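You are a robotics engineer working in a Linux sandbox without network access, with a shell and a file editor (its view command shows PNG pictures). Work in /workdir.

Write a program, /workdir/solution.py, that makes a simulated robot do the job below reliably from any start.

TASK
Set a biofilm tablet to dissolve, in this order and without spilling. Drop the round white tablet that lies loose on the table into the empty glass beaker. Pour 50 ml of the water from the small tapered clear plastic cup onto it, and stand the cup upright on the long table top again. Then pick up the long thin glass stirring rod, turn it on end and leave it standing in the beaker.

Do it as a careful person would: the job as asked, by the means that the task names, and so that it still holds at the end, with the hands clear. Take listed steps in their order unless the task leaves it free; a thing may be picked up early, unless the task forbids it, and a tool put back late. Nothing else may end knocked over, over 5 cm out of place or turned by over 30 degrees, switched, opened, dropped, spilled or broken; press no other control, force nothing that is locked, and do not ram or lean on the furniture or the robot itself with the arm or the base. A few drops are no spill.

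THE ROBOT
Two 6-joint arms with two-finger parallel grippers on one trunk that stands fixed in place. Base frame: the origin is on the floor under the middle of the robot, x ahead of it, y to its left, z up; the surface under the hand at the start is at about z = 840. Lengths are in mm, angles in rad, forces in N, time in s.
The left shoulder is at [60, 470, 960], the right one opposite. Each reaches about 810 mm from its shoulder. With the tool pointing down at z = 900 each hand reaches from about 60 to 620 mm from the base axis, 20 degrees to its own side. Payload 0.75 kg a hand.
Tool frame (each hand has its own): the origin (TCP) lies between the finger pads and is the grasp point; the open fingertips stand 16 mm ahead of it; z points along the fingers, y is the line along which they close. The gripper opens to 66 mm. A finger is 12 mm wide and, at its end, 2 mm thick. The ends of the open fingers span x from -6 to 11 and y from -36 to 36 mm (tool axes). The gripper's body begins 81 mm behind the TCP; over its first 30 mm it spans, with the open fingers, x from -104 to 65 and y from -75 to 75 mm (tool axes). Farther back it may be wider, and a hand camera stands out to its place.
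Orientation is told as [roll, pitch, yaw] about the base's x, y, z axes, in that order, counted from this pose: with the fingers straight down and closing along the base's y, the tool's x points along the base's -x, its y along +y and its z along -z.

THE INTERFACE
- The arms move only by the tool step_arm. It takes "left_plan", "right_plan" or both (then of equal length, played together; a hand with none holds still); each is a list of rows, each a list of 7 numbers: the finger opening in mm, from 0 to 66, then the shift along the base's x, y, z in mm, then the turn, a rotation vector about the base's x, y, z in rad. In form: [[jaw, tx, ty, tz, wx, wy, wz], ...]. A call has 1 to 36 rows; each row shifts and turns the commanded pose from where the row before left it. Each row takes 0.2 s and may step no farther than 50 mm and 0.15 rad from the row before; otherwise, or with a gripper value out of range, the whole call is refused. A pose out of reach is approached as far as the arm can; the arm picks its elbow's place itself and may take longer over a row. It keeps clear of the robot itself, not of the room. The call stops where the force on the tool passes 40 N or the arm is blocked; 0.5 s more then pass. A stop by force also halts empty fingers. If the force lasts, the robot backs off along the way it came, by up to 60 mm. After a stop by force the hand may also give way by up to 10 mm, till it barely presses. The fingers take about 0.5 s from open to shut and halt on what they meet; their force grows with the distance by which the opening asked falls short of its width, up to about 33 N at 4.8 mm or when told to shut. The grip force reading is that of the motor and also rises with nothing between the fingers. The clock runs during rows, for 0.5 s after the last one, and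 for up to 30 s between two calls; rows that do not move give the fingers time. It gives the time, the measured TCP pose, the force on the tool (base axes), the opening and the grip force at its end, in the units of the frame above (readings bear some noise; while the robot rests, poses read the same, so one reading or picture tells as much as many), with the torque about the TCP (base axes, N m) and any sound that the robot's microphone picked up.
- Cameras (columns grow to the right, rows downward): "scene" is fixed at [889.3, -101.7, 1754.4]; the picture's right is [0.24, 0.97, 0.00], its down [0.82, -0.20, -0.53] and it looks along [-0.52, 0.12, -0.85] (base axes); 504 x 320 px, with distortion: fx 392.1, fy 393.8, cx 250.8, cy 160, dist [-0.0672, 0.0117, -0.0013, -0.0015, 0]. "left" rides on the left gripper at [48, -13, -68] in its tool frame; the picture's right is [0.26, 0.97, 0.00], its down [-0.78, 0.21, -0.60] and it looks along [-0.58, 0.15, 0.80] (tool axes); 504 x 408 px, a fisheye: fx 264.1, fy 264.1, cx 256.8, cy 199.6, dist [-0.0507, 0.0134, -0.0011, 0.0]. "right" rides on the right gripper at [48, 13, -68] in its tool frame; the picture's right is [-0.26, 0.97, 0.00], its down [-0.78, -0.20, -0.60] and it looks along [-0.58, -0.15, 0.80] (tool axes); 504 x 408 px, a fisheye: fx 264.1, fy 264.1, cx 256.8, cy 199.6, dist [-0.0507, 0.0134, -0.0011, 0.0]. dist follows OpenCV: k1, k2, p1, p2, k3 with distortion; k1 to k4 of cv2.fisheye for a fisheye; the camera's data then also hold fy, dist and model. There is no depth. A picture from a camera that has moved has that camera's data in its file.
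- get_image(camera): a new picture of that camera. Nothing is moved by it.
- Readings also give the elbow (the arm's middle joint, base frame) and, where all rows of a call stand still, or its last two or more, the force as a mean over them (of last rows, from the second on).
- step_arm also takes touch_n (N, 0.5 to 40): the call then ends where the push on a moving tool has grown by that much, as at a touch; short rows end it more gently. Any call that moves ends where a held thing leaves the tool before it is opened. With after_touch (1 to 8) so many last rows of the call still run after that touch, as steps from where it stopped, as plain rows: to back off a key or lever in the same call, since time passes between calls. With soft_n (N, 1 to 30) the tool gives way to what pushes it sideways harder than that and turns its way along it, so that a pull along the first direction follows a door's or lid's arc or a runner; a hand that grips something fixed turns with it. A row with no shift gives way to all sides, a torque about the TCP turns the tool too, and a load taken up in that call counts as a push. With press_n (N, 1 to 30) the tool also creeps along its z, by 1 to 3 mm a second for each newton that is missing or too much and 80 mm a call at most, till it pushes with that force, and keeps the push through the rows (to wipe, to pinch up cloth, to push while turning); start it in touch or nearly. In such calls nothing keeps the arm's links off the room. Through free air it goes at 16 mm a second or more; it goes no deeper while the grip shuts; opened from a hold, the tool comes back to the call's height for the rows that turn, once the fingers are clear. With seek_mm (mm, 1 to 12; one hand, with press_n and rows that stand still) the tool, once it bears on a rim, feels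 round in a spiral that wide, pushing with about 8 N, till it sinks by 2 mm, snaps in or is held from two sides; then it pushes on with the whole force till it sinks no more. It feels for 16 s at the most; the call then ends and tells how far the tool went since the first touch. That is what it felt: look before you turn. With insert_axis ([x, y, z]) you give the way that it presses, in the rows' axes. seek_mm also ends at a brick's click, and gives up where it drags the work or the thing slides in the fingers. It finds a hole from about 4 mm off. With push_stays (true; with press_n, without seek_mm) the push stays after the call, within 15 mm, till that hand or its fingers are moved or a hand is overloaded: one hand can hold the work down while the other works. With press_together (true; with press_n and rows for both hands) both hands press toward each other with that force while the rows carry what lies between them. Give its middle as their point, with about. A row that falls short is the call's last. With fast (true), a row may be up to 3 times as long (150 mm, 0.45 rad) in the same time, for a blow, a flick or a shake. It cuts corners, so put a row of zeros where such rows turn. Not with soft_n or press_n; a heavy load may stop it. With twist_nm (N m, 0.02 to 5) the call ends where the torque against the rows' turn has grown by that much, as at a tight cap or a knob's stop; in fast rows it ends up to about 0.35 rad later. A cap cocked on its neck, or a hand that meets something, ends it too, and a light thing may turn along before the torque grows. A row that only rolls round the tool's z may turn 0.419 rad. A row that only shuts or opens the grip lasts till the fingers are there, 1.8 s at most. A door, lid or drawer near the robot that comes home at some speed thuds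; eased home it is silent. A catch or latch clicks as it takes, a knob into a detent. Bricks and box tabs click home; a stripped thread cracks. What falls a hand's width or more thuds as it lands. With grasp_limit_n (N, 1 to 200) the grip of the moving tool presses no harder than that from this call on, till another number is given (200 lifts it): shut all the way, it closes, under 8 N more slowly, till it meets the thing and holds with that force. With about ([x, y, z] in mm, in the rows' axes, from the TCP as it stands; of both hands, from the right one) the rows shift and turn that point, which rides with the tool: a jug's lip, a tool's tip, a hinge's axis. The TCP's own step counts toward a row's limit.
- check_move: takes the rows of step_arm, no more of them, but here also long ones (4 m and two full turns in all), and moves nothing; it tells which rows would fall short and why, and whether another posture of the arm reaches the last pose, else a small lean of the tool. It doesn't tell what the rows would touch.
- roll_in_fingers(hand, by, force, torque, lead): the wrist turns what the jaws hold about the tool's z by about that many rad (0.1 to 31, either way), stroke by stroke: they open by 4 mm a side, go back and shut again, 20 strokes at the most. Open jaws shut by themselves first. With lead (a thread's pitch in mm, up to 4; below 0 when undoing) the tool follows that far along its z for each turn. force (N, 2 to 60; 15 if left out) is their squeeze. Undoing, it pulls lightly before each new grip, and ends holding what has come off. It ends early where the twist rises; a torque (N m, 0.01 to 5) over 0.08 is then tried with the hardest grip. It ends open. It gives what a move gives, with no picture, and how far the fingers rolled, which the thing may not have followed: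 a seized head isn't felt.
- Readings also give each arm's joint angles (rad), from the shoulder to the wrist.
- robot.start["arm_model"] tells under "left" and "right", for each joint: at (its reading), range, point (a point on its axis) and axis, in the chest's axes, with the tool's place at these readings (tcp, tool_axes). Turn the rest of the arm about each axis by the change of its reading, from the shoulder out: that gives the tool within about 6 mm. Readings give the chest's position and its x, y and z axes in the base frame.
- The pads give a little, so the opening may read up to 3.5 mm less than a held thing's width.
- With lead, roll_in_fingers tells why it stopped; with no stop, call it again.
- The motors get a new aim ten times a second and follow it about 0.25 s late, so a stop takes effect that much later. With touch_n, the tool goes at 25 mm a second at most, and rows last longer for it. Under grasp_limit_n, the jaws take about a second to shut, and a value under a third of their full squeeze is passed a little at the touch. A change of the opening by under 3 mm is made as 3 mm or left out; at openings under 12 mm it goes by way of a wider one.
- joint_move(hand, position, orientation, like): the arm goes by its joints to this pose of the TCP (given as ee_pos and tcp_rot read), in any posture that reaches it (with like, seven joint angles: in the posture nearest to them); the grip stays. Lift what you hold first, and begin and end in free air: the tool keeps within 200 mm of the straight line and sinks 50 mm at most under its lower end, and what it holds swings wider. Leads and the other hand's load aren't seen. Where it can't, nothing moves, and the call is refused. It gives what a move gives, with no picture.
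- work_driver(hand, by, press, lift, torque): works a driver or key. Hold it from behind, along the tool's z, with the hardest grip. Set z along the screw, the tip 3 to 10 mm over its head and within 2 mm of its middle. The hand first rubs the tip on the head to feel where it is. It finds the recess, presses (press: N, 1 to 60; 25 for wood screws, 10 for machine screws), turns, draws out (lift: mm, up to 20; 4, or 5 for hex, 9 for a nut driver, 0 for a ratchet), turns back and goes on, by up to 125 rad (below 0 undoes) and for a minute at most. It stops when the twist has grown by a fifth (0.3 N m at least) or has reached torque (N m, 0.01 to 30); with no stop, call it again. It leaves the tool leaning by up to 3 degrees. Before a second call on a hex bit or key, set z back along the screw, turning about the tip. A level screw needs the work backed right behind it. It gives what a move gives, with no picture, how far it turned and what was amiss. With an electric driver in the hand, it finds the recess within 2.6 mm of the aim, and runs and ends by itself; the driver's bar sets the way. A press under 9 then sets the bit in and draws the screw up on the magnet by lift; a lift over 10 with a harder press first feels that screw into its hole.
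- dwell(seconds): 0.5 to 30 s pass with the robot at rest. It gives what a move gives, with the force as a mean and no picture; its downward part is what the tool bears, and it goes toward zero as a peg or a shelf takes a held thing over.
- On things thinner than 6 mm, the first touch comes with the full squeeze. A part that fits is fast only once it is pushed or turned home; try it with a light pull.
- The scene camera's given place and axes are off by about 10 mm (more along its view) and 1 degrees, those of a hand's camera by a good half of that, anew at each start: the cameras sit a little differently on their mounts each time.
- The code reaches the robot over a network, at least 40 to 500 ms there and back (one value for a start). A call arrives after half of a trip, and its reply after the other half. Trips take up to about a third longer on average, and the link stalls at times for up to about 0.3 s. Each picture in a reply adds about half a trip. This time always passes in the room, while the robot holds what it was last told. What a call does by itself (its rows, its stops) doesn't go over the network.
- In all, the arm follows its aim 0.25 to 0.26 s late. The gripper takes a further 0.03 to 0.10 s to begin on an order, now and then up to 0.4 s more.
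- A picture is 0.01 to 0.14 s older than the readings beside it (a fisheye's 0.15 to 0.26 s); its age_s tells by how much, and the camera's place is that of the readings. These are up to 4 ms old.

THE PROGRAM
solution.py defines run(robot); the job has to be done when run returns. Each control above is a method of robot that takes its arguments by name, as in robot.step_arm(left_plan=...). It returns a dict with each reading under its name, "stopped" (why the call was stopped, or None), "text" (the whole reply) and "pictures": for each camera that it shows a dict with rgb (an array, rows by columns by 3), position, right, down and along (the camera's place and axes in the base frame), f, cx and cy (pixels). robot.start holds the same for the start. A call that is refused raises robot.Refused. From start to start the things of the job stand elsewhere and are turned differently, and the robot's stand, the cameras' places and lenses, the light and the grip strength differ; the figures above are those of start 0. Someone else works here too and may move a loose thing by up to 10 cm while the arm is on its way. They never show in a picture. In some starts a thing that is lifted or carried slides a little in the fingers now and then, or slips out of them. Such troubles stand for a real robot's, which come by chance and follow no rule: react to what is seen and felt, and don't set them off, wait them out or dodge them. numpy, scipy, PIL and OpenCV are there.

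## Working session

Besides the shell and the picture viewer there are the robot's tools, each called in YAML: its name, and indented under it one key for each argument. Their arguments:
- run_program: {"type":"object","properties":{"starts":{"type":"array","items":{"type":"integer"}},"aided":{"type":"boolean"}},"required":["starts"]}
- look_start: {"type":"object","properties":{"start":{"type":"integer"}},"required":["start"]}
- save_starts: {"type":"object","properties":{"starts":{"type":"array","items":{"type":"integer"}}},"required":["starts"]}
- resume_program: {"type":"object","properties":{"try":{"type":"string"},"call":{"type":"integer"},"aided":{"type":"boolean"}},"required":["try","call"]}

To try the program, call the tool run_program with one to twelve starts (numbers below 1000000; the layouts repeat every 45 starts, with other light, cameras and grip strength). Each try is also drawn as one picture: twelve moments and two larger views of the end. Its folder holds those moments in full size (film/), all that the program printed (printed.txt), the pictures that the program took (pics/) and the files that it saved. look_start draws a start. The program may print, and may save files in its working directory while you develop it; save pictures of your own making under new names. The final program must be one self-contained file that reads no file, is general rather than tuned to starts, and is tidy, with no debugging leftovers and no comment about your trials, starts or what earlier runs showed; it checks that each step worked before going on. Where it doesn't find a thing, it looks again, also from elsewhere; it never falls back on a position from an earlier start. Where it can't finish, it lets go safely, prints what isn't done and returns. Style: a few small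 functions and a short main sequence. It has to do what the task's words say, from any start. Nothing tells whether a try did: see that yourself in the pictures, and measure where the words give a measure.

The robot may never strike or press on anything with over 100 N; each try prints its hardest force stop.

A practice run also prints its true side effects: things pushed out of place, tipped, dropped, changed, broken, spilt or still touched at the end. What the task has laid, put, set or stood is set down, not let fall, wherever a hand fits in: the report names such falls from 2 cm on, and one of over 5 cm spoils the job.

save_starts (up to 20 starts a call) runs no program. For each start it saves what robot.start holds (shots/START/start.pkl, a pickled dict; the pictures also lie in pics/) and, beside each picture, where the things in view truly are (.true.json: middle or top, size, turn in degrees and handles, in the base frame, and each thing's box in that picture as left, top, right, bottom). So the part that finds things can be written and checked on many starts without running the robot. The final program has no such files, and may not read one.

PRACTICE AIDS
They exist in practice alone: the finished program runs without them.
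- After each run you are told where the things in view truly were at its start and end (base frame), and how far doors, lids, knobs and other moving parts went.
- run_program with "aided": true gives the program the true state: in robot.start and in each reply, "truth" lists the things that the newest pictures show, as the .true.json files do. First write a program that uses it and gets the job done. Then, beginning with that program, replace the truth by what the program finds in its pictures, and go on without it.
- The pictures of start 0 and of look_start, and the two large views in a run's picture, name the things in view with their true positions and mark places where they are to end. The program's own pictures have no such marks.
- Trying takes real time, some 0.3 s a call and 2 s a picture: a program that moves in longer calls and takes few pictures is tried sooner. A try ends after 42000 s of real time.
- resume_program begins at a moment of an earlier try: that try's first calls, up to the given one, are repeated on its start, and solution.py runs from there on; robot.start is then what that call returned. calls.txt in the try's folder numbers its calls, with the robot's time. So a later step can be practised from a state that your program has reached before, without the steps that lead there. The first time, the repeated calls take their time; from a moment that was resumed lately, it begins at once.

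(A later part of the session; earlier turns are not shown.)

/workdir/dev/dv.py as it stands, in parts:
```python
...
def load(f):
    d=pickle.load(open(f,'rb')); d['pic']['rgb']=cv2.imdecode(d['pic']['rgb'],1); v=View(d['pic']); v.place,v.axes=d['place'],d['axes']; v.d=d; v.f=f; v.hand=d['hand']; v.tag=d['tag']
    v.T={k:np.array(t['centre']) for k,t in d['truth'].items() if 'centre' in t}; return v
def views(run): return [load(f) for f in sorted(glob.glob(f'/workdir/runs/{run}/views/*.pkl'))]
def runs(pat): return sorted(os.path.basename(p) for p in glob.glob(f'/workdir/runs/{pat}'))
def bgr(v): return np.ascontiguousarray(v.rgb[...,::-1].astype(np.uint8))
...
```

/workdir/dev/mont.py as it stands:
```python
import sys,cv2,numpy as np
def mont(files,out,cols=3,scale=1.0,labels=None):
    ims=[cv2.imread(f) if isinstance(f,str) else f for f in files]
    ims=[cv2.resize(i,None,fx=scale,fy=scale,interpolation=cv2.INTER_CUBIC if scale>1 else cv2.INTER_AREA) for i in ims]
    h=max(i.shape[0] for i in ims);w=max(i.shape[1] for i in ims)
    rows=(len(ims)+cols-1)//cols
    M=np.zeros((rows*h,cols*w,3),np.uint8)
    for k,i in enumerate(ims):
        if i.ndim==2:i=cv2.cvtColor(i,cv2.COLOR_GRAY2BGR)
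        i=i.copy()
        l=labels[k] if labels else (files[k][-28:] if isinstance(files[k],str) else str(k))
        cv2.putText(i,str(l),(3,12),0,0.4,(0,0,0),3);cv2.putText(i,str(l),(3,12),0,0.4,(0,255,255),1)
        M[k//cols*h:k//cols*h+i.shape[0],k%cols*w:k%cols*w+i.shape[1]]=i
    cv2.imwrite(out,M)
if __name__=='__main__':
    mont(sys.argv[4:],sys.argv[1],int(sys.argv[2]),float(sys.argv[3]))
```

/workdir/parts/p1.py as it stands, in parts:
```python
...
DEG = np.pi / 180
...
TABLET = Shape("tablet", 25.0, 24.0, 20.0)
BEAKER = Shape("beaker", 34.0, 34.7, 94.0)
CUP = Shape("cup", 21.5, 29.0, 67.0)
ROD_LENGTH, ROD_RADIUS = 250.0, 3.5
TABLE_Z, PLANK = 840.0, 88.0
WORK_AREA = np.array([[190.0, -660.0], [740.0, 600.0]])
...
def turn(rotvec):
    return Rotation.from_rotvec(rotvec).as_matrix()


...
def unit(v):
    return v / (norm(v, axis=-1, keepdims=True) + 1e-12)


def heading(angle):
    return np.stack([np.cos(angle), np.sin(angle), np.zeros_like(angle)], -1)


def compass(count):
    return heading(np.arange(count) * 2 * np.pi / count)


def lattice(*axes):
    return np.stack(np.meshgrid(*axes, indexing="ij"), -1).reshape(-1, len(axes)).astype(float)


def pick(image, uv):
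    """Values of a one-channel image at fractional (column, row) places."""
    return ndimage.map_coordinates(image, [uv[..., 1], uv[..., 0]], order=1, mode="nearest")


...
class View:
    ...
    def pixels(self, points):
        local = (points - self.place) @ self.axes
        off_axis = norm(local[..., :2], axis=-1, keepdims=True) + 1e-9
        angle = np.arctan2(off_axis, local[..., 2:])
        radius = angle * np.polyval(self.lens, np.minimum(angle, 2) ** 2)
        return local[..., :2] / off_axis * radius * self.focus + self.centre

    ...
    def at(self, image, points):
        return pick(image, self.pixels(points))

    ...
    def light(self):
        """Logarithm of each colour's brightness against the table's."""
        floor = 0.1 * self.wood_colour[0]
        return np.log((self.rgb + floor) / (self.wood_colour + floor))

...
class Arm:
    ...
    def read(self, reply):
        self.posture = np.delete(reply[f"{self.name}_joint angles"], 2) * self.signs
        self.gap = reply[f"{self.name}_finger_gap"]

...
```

```bash
cd /workdir; cat > parts/p2.py <<'E'


# ---------------------------------------------------------------- finding things

Rod = namedtuple("Rod", "middle along score")


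def on_table(place):
    return np.array([place[0], place[1], TABLE_Z])


def around(place, reach):
    return np.array([place[:2] - reach, place[:2] + reach])


def top_view(view, images, area, cell, height):
    """The images as seen from above on a level plane; rows run along x, columns along y."""
    xs, ys = (np.arange(low, high, cell) for low, high in area.T)
    uv = view.pixels(lattice(xs, ys, [TABLE_Z + height])).reshape(len(xs), len(ys), 2).astype(np.float32)
    return [cv2.remap(image, uv, None, cv2.INTER_LINEAR) for image in images]


def round_scores(view, shape, area, cell):
    """How well the outline of a round thing fits at each place: 0 for not, about 1 for fully."""
    margin = int((shape.top + 6) / cell) + 1
    padded = area + np.array([[-1], [1]]) * margin * cell
    images = [cv2.GaussianBlur(image, (0, 0), 0.7) for image in (view.light[..., 0], view.light[..., 2], view.pale)]
    red, blue, pale, clear = top_view(view, [*images, view.clear], padded, cell, shape.height)
    foot, foot_clear = top_view(view, [images[2], view.clear], padded, cell, 1)
    rows, columns = red.shape
    towards = [view.place[i] - area[0, i] - cell * np.arange(red.shape[i] - 2 * margin) for i in (0, 1)]

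    def ring(image, radius):
        i, j = np.round(way[:2] * radius / cell).astype(int) + margin
        return image[i:rows - 2 * margin + i, j:columns - 2 * margin + j]

    def ridge(image):
        return ring(image, shape.top) - np.maximum(ring(image, shape.top - 3.5), ring(image, shape.top + 3.5))

    total = 0
    for way in compass(36):
        facing = np.float32(towards[0][:, None] * way[0] + towards[1] * way[1] > shape.foot)
        step = ring(foot, shape.foot - 2.5) - ring(foot, shape.foot + 2.5)
        if shape is TABLET:
            edge = ring(blue, shape.top - 2) - ring(blue, shape.top + 2)
            white = np.minimum(ring(pale, shape.top / 2) - 0.5, ring(red, shape.top / 2) + 0.2) * 8
            fit = np.minimum(np.maximum(edge / 0.3, facing * step / 0.3), white)
        elif shape is CUP:
            fit = (ridge(blue) + np.clip(ridge(red), -1, 0)) / 0.12
        else:
            fit = np.maximum(ridge(-red) / 0.12, np.minimum(ridge(pale), ridge(-red) + 0.05) / 0.08)
        total += (np.tanh(np.maximum(fit, -0.3)) - 0.2) * ring(clear, shape.top)
        if shape is not TABLET:
            total += (np.tanh(step / 0.08) - 0.4) * facing * ring(foot_clear, shape.foot)
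    return total / 36


def best_place(scores, area, cell):
    return on_table(area[0] + cell * np.array(np.unravel_index(scores.argmax(), scores.shape)))


def find_round(view, shape, area=WORK_AREA):
    """The middle of the thing's foot, and the score of the match."""
    scores = round_scores(view, shape, area, 1.4)
    near = around(best_place(scores, area, 1.4), 3)
    return best_place(round_scores(view, shape, near, 0.3), near, 0.3), scores.max()


def rod_ridge(strips, gap):
    """How much paler and bluer each sample is than those to both sides; the last axis runs across."""
    pale, blue, clear = strips
    ridges = [image - np.maximum(np.roll(image, gap, -1), np.roll(image, -gap, -1)) for image in (pale, blue)]
    seen = clear * np.roll(clear, gap, -1) * np.roll(clear, -gap, -1)
    return np.clip(np.minimum(*ridges) / 0.04, -0.3, 1) * seen + 0.25 * (1 - seen), seen


def rod_images(view, blur):
    return [cv2.GaussianBlur(image, (0, 0), blur) for image in (view.pale, view.light[..., 1:].mean(2))] + [view.clear]


def find_rod(view, area=WORK_AREA):
    """The best match for the lying rod: a pale line of its length in the top view."""
    cell, best = 2.0, Rod(None, None, -1)
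    maps = cv2.GaussianBlur(np.dstack(top_view(view, rod_images(view, 0.7), area, cell, ROD_RADIUS)), (0, 0), 0.6)
    middle, size = np.array(maps.shape[:2]) / 2, int(norm(maps.shape[:2]))
    for along in compass(240)[:120]:
        across = np.cross(Z, along)
        frame = np.array([across[1::-1], along[1::-1]]).T
        turned = cv2.warpAffine(maps, np.c_[frame, middle[::-1] - frame.sum(1) * size / 2], (size, size),
                                flags=cv2.INTER_LINEAR | cv2.WARP_INVERSE_MAP)
        scores = cv2.blur(rod_ridge(cv2.split(turned), 3)[0], (1, int(ROD_LENGTH / cell)))
        if scores.max() > best.score:
            i, j = np.array(np.unravel_index(scores.argmax(), scores.shape)) - size / 2
            best = Rod(on_table(area[0] + cell * (middle + i * along[:2] + j * across[:2])), along, scores.max())
    return refine_rod(view, best)


def refine_rod(view, rod):
    """Fit the rod's line and ends finely, near a first guess."""
    lengths, offsets = np.arange(-190, 191, 2.0), np.arange(-16, 16.1, 0.5)
    options = []
    for angle in np.arange(-2.5, 2.6, 0.25) * DEG:
        along = turn(Z * angle) @ rod.along
        across = np.cross(Z, along)
        uv = view.pixels(rod.middle + ROD_RADIUS * Z + lengths[:, None, None] * along + offsets[:, None] * across)
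        strips = [ndimage.uniform_filter(pick(image, uv), (3, 9)) for image in rod_images(view, 0.5)]
        ridge = rod_ridge(strips, 14)[0]
        strength = rod_ridge([strips[0] / 4, strips[1] / 4, strips[2]], 14)[0]
        window = int(ROD_LENGTH / 2)
        scores, sharp = (ndimage.uniform_filter1d(image, window, 0)[62:-62, 16:-16] for image in (ridge, strength))
        i, j = np.unravel_index((scores + sharp).argmax(), scores.shape)
        options.append((scores[i, j] + sharp[i, j],
                        Rod(rod.middle + lengths[62 + i] * along + offsets[16 + j] * across, along, scores[i, j])))
    return max(options, key=lambda option: option[0])[1]
E
cat > /tmp/a.py <<'E'
exec(open('/workdir/dev/dv.py').read())
import collections
out=collections.defaultdict(list); tt=collections.Counter()
for r in runs('009*'):
    V=views(r)
    for i,v in enumerate(V):
        if '35' in r and v.hand=='right': continue
        for sh in (TABLET,BEAKER,CUP):
            t=time.time(); S=round_scores(v,sh,WORK_AREA,1.4); tt[sh.name]+=time.time()-t
            c=(v.T[sh.name][:2]-WORK_AREA[0])/1.4; I,J=np.indices(S.shape); m=np.hypot(I-c[0],J-c[1])*1.4
            out[sh.name].append((r[9:],i,S[m<22].max(),S[m>30].max(),best_place(np.where(m>30,S,-9),WORK_AREA,1.4)[:2]-v.T[sh.name][:2]))
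        if i<12 and v.hand=='right' or i==18:
            t=time.time(); rod=find_rod(v); tt['rod']+=time.time()-t
            yaw=v.d['truth']['rod']['yaw']*DEG; u=heading(yaw); d=rod.middle-v.T['rod']; ok=abs(np.cross(u,d)[2])<22 and abs(u@rod.along)>.99
            out['rod'].append((r[9:],i,rod.score if ok else 0,0 if ok else rod.score,np.array([d@u,np.cross(u,d)[2]])))
print(tt)
for n,L in out.items():
    print(n,'false',[(l[0],l[1],round(float(l[3]),2),l[4].round().tolist()) for l in sorted(L,key=lambda l:-l[3])[:4]])
    for s in sorted({l[0] for l in L}): print('  ',s,' '.join('%3d'%(100*l[2])+('(%d)'%l[4][0] if n=='rod' and l[2] else '') for l in L if l[0]==s))
E
time python3 /tmp/a.py
```

```text
Counter({'rod': 45.85995435714722, 'beaker': 24.14881420135498, 'tablet': 21.91999912261963, 'cup': 21.183920860290527})
tablet false [('5', 0, 0.42, [-6.0, 33.0]), ('5', 1, 0.35, [178.0, 181.0]), ('5', 17, 0.29, [176.0, 183.0]), ('5', 2, 0.27, [185.0, 178.0])]
   14  78  68   0   0   0  26   0   0   0   0  22   0  20   0   0   0   0  79   0
   16  77  78   0  76  78   0   0  74  76   0  61   0   0   0   0   0   0  79   0
   20  71  78   0  56   0   0   0  76   0   0  20   0  27  26   0   0  78  78   0
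   28  75  78   0   0  71   0   0  77  60   0  70   0  78  78  76  55   0  79   0
   3   0  66   0  72   0   0   0  57   0  18   0   0   0   0   0   0   0  79   0
   35  64  78   0   0  71   0  68  66  39  74  78
   5  77  79   0  77  78   0   0  77   0   0  30   0   0   0   0   0   0  79   0
   8  29   0  76   1  54   0  54  70  79   0  76   0  58  25  15  71  43  65  75
beaker false [('28', 18, 0.34, [210.0, -379.0]), ('16', 18, 0.31, [234.0, -287.0]), ('14', 18, 0.3, [277.0, -368.0]), ('35', 3, 0.3, [-210.0, 148.0])]
   14  35  71  37   7  74  20   0  46  72   0  10   0  21  19  18  22  78  12  37
   16  16  66  43  37  52  11  15   1  83  13  23   0  22  27  28  25  60  53  69
   20  19  65  22   0   3   0  27  62   0   6  29   0  32  26  20  23  42  81  18
   28   6  70  69  19  43  21  19   0  68  15   9   0  18  19  15  26  61  64  45
   3  34  54  61  26  44  19   0   0  65  14   2   0  51  24  24  30  79  27   2
   35   9  22  69  19   0  -7  -4  -3 -11  -3  43
   5  38  70  76  53  75  60   0  22  61   0  -4   0  45  24  16  32  66  49   5
   8   1   1  29   6  -8   0   0  46  65  53  26  31  -1  -7 -17   6  49  59  26
cup false [('28', 5, 0.29, [248.0, -97.0]), ('3', 8, 0.29, [38.0, -483.0]), ('8', 13, 0.29, [255.0, 131.0]), ('5', 14, 0.28, [75.0, 145.0])]
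   14  78  63   0  94   0  99   0  28  42   0   3   0  93  92  85 100   0  98   0
   16   0  69  51 100  30  91   0  11  47   0  -6   0 104 105  70  88   3 103  30
   20  40  68 103  56  92  89   0   5  87   3  13   0 103  96  71 104  37  97   0
   28  18  54  41  78  26 102   0  38  84   0  10   0 105 102  84 102   1 104   0
   3  14  65  98  86  85  90   0  13  58   0  -5   0 100  98  66 103  48  11   4
   35  83 102   0  81 101   5 101  90  96  98  26
   5  34  49  28  91   0  78   0  20  38   0  -7   0 100  95  62  69  90  29   2
   8  32  50  63   1  60   0  19   0 102   0  37   0 103  84  91  88  96  77  17
rod false [('16', 10, 1.0, [169.0, -184.0]), ('28', 10, 1.0, [-68.0, -332.0]), ('3', 10, 1.0, [-518.0, -51.0]), ('5', 10, 1.0, [-413.0, -76.0])]
   14  86(-3)  72(2)  43(-1)  63(-1)   0   0  78(0)
   16  69(10)  98(-3)   0   0   0  37(-506)  83(-29)
   20  66(1)  76(5)   0  60(5)   0  74(7)  69(5)
   28  88(3)  94(9)  42(8)  85(7)   0  36(8)  95(9)
   3  76(-1)  91(-9)   0  61(2)   0   0   0
   5  88(4)  91(4)   0  67(3)   0   0   0
   8  77(-35)  74(2)   0  87(-3)   0  55(-3)  89(-5)
real	1m56.117s
user	3m13.192s
sys	0m4.197s
```

```bash
cd /workdir; cat > /tmp/a.py <<'E'
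exec(open('/workdir/dev/dv.py').read())
ims=[];lab=[]
for s,i in [(3,18),(16,18),(8,6),(16,10),(20,18),(5,18),(14,18),(8,18)]:
    v=load(f'runs/009_start{s}/views/{i:03d}.pkl'); rod=find_rod(v); im=bgr(v)
    u=heading(v.d['truth']['rod']['yaw']*DEG)
    for P,c in [(rod.middle+np.linspace(-125,125,2)[:,None]*rod.along+3.5*Z,(0,255,0)),(v.T['rod']+np.linspace(-125,125,2)[:,None]*u,(255,255,0))]:
        for p in v.pixels(P): cv2.circle(im,tuple(np.clip(p,-999,999).astype(int).tolist()),4,c,1)
    ims.append(im); lab.append(f'{s} {i} {rod.score:.2f}')
mont(ims,'v/a.png',4,.9,lab)
E
python3 /tmp/a.py
```

```text
(no output)
```

View /workdir/v/a.png

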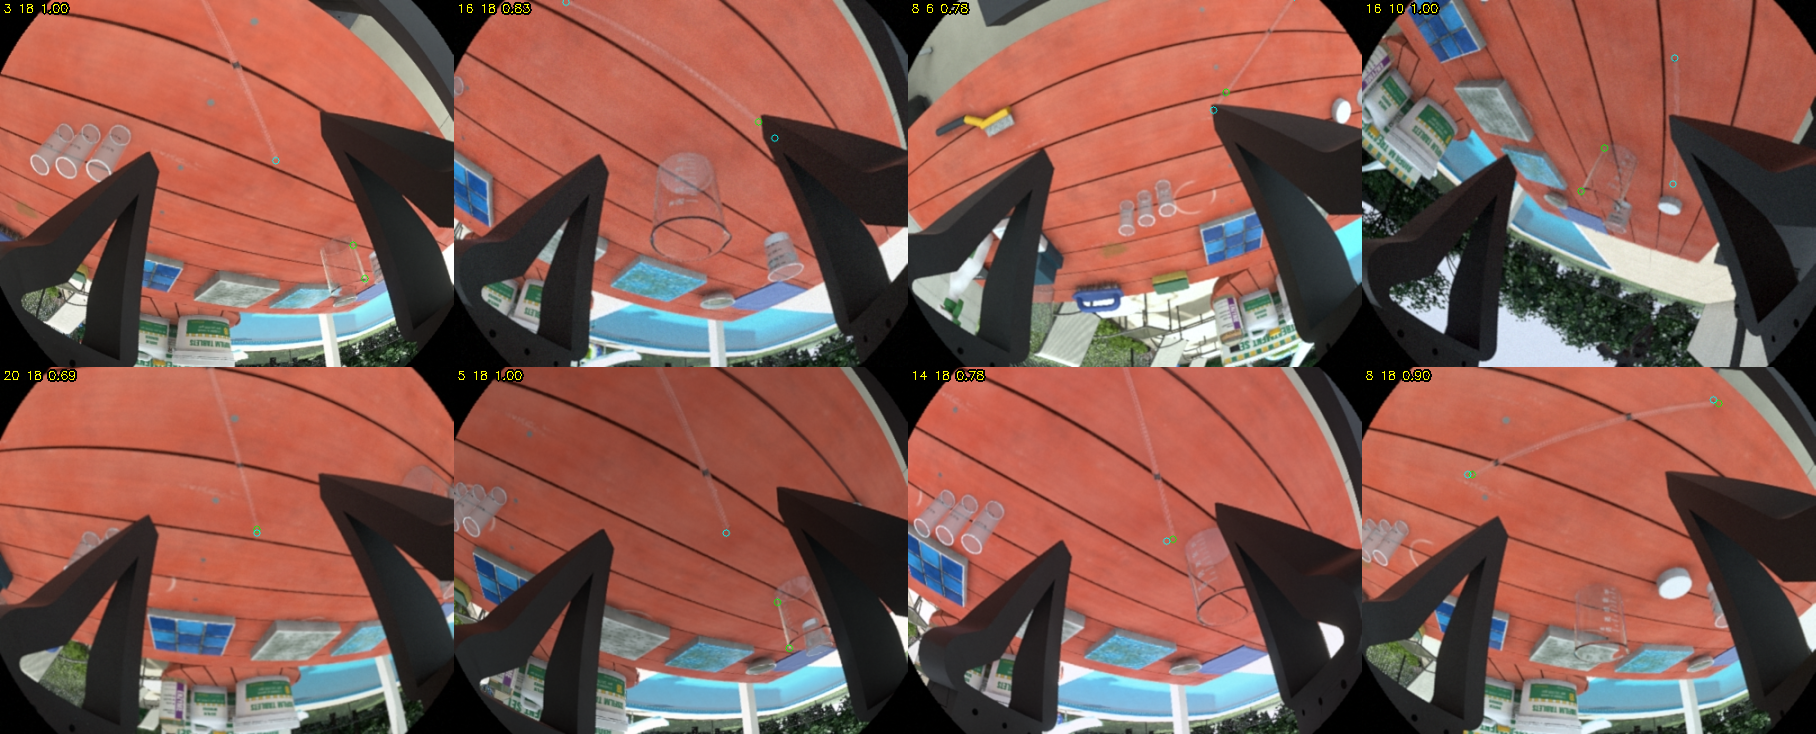

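```bash
cd /workdir; python3 - <<'E'
s=open('parts/p2.py').read()
a=s.index("def rod_ridge")
s=s[:a]+'''def table_mosaic(views, points):
    """Paleness, brightness and whether seen at all, at points of the table; steep views count most."""
    sums = np.zeros((3, *points.shape[:-1]), np.float32)
    for view in views:
        uv, way = view.pixels(points), view.place - points
        weight = np.maximum(unit(way)[..., 2] - 0.5, 0) * (300 / norm(way, axis=-1)) ** 3 * pick(view.clear, uv)
        images = [cv2.GaussianBlur(image, (0, 0), 0.6) for image in (view.pale, view.light[..., 1:].mean(2))]
        sums += weight * np.array([pick(images[0], uv), pick(images[1], uv), np.ones_like(weight)])
    return np.dstack([*(sums[:2] / (sums[2] + 1e-6)), sums[2] > 0.002]).astype(np.float32)


def rod_ridge(mosaic, gap, contrast=0.04):
    """Near 1 where a place is paler and brighter than those gap columns to both its sides."""
    left, right = np.roll(mosaic, gap, 1), np.roll(mosaic, -gap, 1)
    ridge = mosaic - np.maximum(left, right)
    seen = mosaic[..., 2] * left[..., 2] * right[..., 2]
    return np.clip(np.minimum(ridge[..., 0], ridge[..., 1]) / contrast, -0.3, 1) * seen + 0.3 * (1 - seen)


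def find_rod(views, area=WORK_AREA):
    """The best match for the lying rod: a pale line of its length, seen from above."""
    cell, best = 2.0, Rod(None, None, -1)
    xs, ys = (np.arange(low, high, cell) for low, high in area.T)
    mosaic = table_mosaic(views, lattice(xs, ys, [TABLE_Z + ROD_RADIUS]).reshape(len(xs), len(ys), 3))
    mosaic = cv2.GaussianBlur(mosaic, (0, 0), 0.6)
    middle, size = np.array(mosaic.shape[:2]) / 2, int(norm(mosaic.shape[:2]))
    for along in compass(240)[:120]:
        across = np.cross(Z, along)
        frame = np.array([across[1::-1], along[1::-1]]).T
        turned = cv2.warpAffine(mosaic, np.c_[frame, middle[::-1] - frame.sum(1) * size / 2], (size, size),
                                flags=cv2.INTER_LINEAR | cv2.WARP_INVERSE_MAP)
        scores = cv2.blur(rod_ridge(turned, 3), (1, int(ROD_LENGTH / cell)))
        if scores.max() > best.score:
            i, j = np.array(np.unravel_index(scores.argmax(), scores.shape)) - size / 2
            best = Rod(on_table(area[0] + cell * (middle + i * along[:2] + j * across[:2])), along, scores.max())
    return refine_rod(views, best)


def refine_rod(views, rod):
    """Fit the rod's line and ends finely, near a first guess."""
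    lengths, offsets, options = np.arange(-184, 185, 2.0), np.arange(-22, 22.1, 0.5), []
    for angle in np.arange(-3, 3.1, 0.25) * DEG:
        along = turn(Z * angle) @ rod.along
        across = np.cross(Z, along)
        points = rod.middle + ROD_RADIUS * Z + lengths[:, None, None] * along + offsets[:, None] * across
        strip = cv2.blur(table_mosaic(views, points), (9, 1))
        scores, sharp = (cv2.blur(rod_ridge(strip, 14, contrast), (1, 125))[62:-62, 18:-18] for contrast in (0.04, 0.2))
        i, j = np.unravel_index((scores + sharp).argmax(), scores.shape)
        middle = rod.middle + lengths[62 + i] * along + offsets[18 + j] * across
        options.append((scores[i, j] + sharp[i, j], Rod(middle, along, scores[i, j])))
    return max(options, key=lambda option: option[0])[1]
'''
open('parts/p2.py','w').write(s)
E
cat > /tmp/a.py <<'E'
exec(open('/workdir/dev/dv.py').read())
def rid(v,img,C,r,z,sg,d=2.):
    W=compass(72); f=lambda rr:v.at(img,C+z*Z+rr*W); return np.mean(np.tanh(sg*(2*f(r)-f(r-d)-f(r+d))/.5)*v.at(v.clear,C+z*Z+r*W))
from scipy.optimize import minimize
for r in runs('009*'):
    V=views(r); o=[]
    for h,idx in [('left',range(6)),('right',range(6,12))]:
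        rod=find_rod([V[i] for i in idx]); u=heading(V[0].d['truth']['rod']['yaw']*DEG); d=rod.middle-V[0].T['rod']
        o.append(f"{rod.score:.2f} {d@u:.0f} {np.cross(u,d)[2]:.0f} {np.cross(u,rod.along)[2]/DEG:.1f}")
    W=V[12:16]; C=[find_round(v,CUP,around(v.T['cup'],40))[0] for v in W]
    f=minimize(lambda x:-sum(rid(v,cv2.GaussianBlur(v.light[...,2],(0,0),1),on_table(x),x[2],x[3],1) for v in W),np.r_[C[0][:2],29,67],method='Nelder-Mead',options=dict(initial_simplex=np.r_[C[0][:2],29,67]+np.r_[np.zeros((1,4)),np.eye(4)]))
    B=[(v,*find_round(v,BEAKER,around(v.T['beaker'],40))) for v in V if v.hand==V[16].hand]; B=[b for b in B if b[2]>.5]; b0=B[-1][1]
    g=minimize(lambda x:-sum(rid(v,cv2.GaussianBlur(v.light[...,0],(0,0),1),on_table(x),x[2],x[3],-1) for v,_,_ in B),np.r_[b0[:2],34.7,94],method='Nelder-Mead',options=dict(initial_simplex=np.r_[b0[:2],34.7,94]+np.r_[np.zeros((1,4)),np.eye(4)]))
    print(r,o,'cup',f.x[2:],(np.array(C)[:,:2]-f.x[:2]).ravel(),'beaker',g.x[2:],len(B))
v=load('runs/009_start5/views/014.pkl'); C=find_round(v,CUP,around(v.T['cup'],40))[0]
a0=np.arctan2(*(v.place-C)[1::-1]); ims=[]
for s,i in[(5,14),(5,13),(14,14)]:
    v=load(f'runs/009_start{s}/views/0{i}.pkl'); C=find_round(v,CUP,around(v.T['cup'],40))[0]; a0=np.arctan2(*(v.place-C)[1::-1])
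    H=np.arange(72,-4,-.125); A=a0+np.linspace(-1.5,1.5,500); P=C+H[:,None,None]*Z+(21.5+H/68*7)[:,None,None]*heading(A)
    uv=v.pixels(P).astype(np.float32); im=cv2.remap(bgr(v),uv,None,cv2.INTER_CUBIC)
    for h in range(0,71,5): y=int((72-h)*8); im[y,::8]=(0,255,255); cv2.putText(im,str(h),(470,y),0,.4,(0,255,255))
    ims.append(im)
mont(ims,'v/a.png',3,1)
E
python3 /tmp/a.py
```

```text
009_start14 ['0.89 3 -3 -0.0', '0.89 -3 -7 -0.2'] cup [28.7 66.9] [-0.2 -0.1 -0.5 -0.1 -0.8  0.2  0.1  0.2] beaker [33.1 96.5] 3
009_start16 ['0.97 -4 4 -0.0', '0.96 4 1 0.2'] cup [28.8 66.3] [-1.  -0.  -1.   0.3 -2.7  1.4 -1.  -0.3] beaker [34.5 90.5] 4
009_start20 ['0.67 4 -7 1.0', '0.88 5 -2 -0.0'] cup [28.7 67. ] [-0.2 -0.6 -0.2  0.5  0.1  0.5 -0.5 -0.3] beaker [  4.5 277.3] 1
009_start28 ['0.92 5 -5 -1.0', '0.91 7 -2 -0.2'] cup [28.7 66.9] [-0.3  0.2 -0.5  0.1 -1.1 -0.1 -0.3 -0.4] beaker [34.1 91.9] 4
009_start3 ['0.59 2 -5 1.2', '0.61 -10 -1 -0.2'] cup [28.6 67. ] [-0.  -0.  -0.   0.8  0.3 -0.6 -0.  -0.3] beaker [34.5 89.8] 4
009_start35 ['0.97 -1 3 0.0', '0.61 55 18 0.5'] cup [28.7 67. ] [-0.   0.2 -0.6  0.2 -0.6 -0.1  0.3 -0.1] beaker [33.9 92.9] 3
009_start5 ['0.87 2 -7 -0.0', '0.89 2 -1 -0.0'] cup [28.6 66.9] [-0.1 -0.2 -0.4  0.7 -0.4 -0.2 -0.1  0.6] beaker [34.4 91.2] 6
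009_start8 ['0.84 -11 2 0.7', '0.88 -1 0 0.5'] cup [28.6 67. ] [-0.1  0.2 -0.7 -0.4 -0.4 -0.1 -0.4  0.4] beaker [35.2 88.8] 3
```

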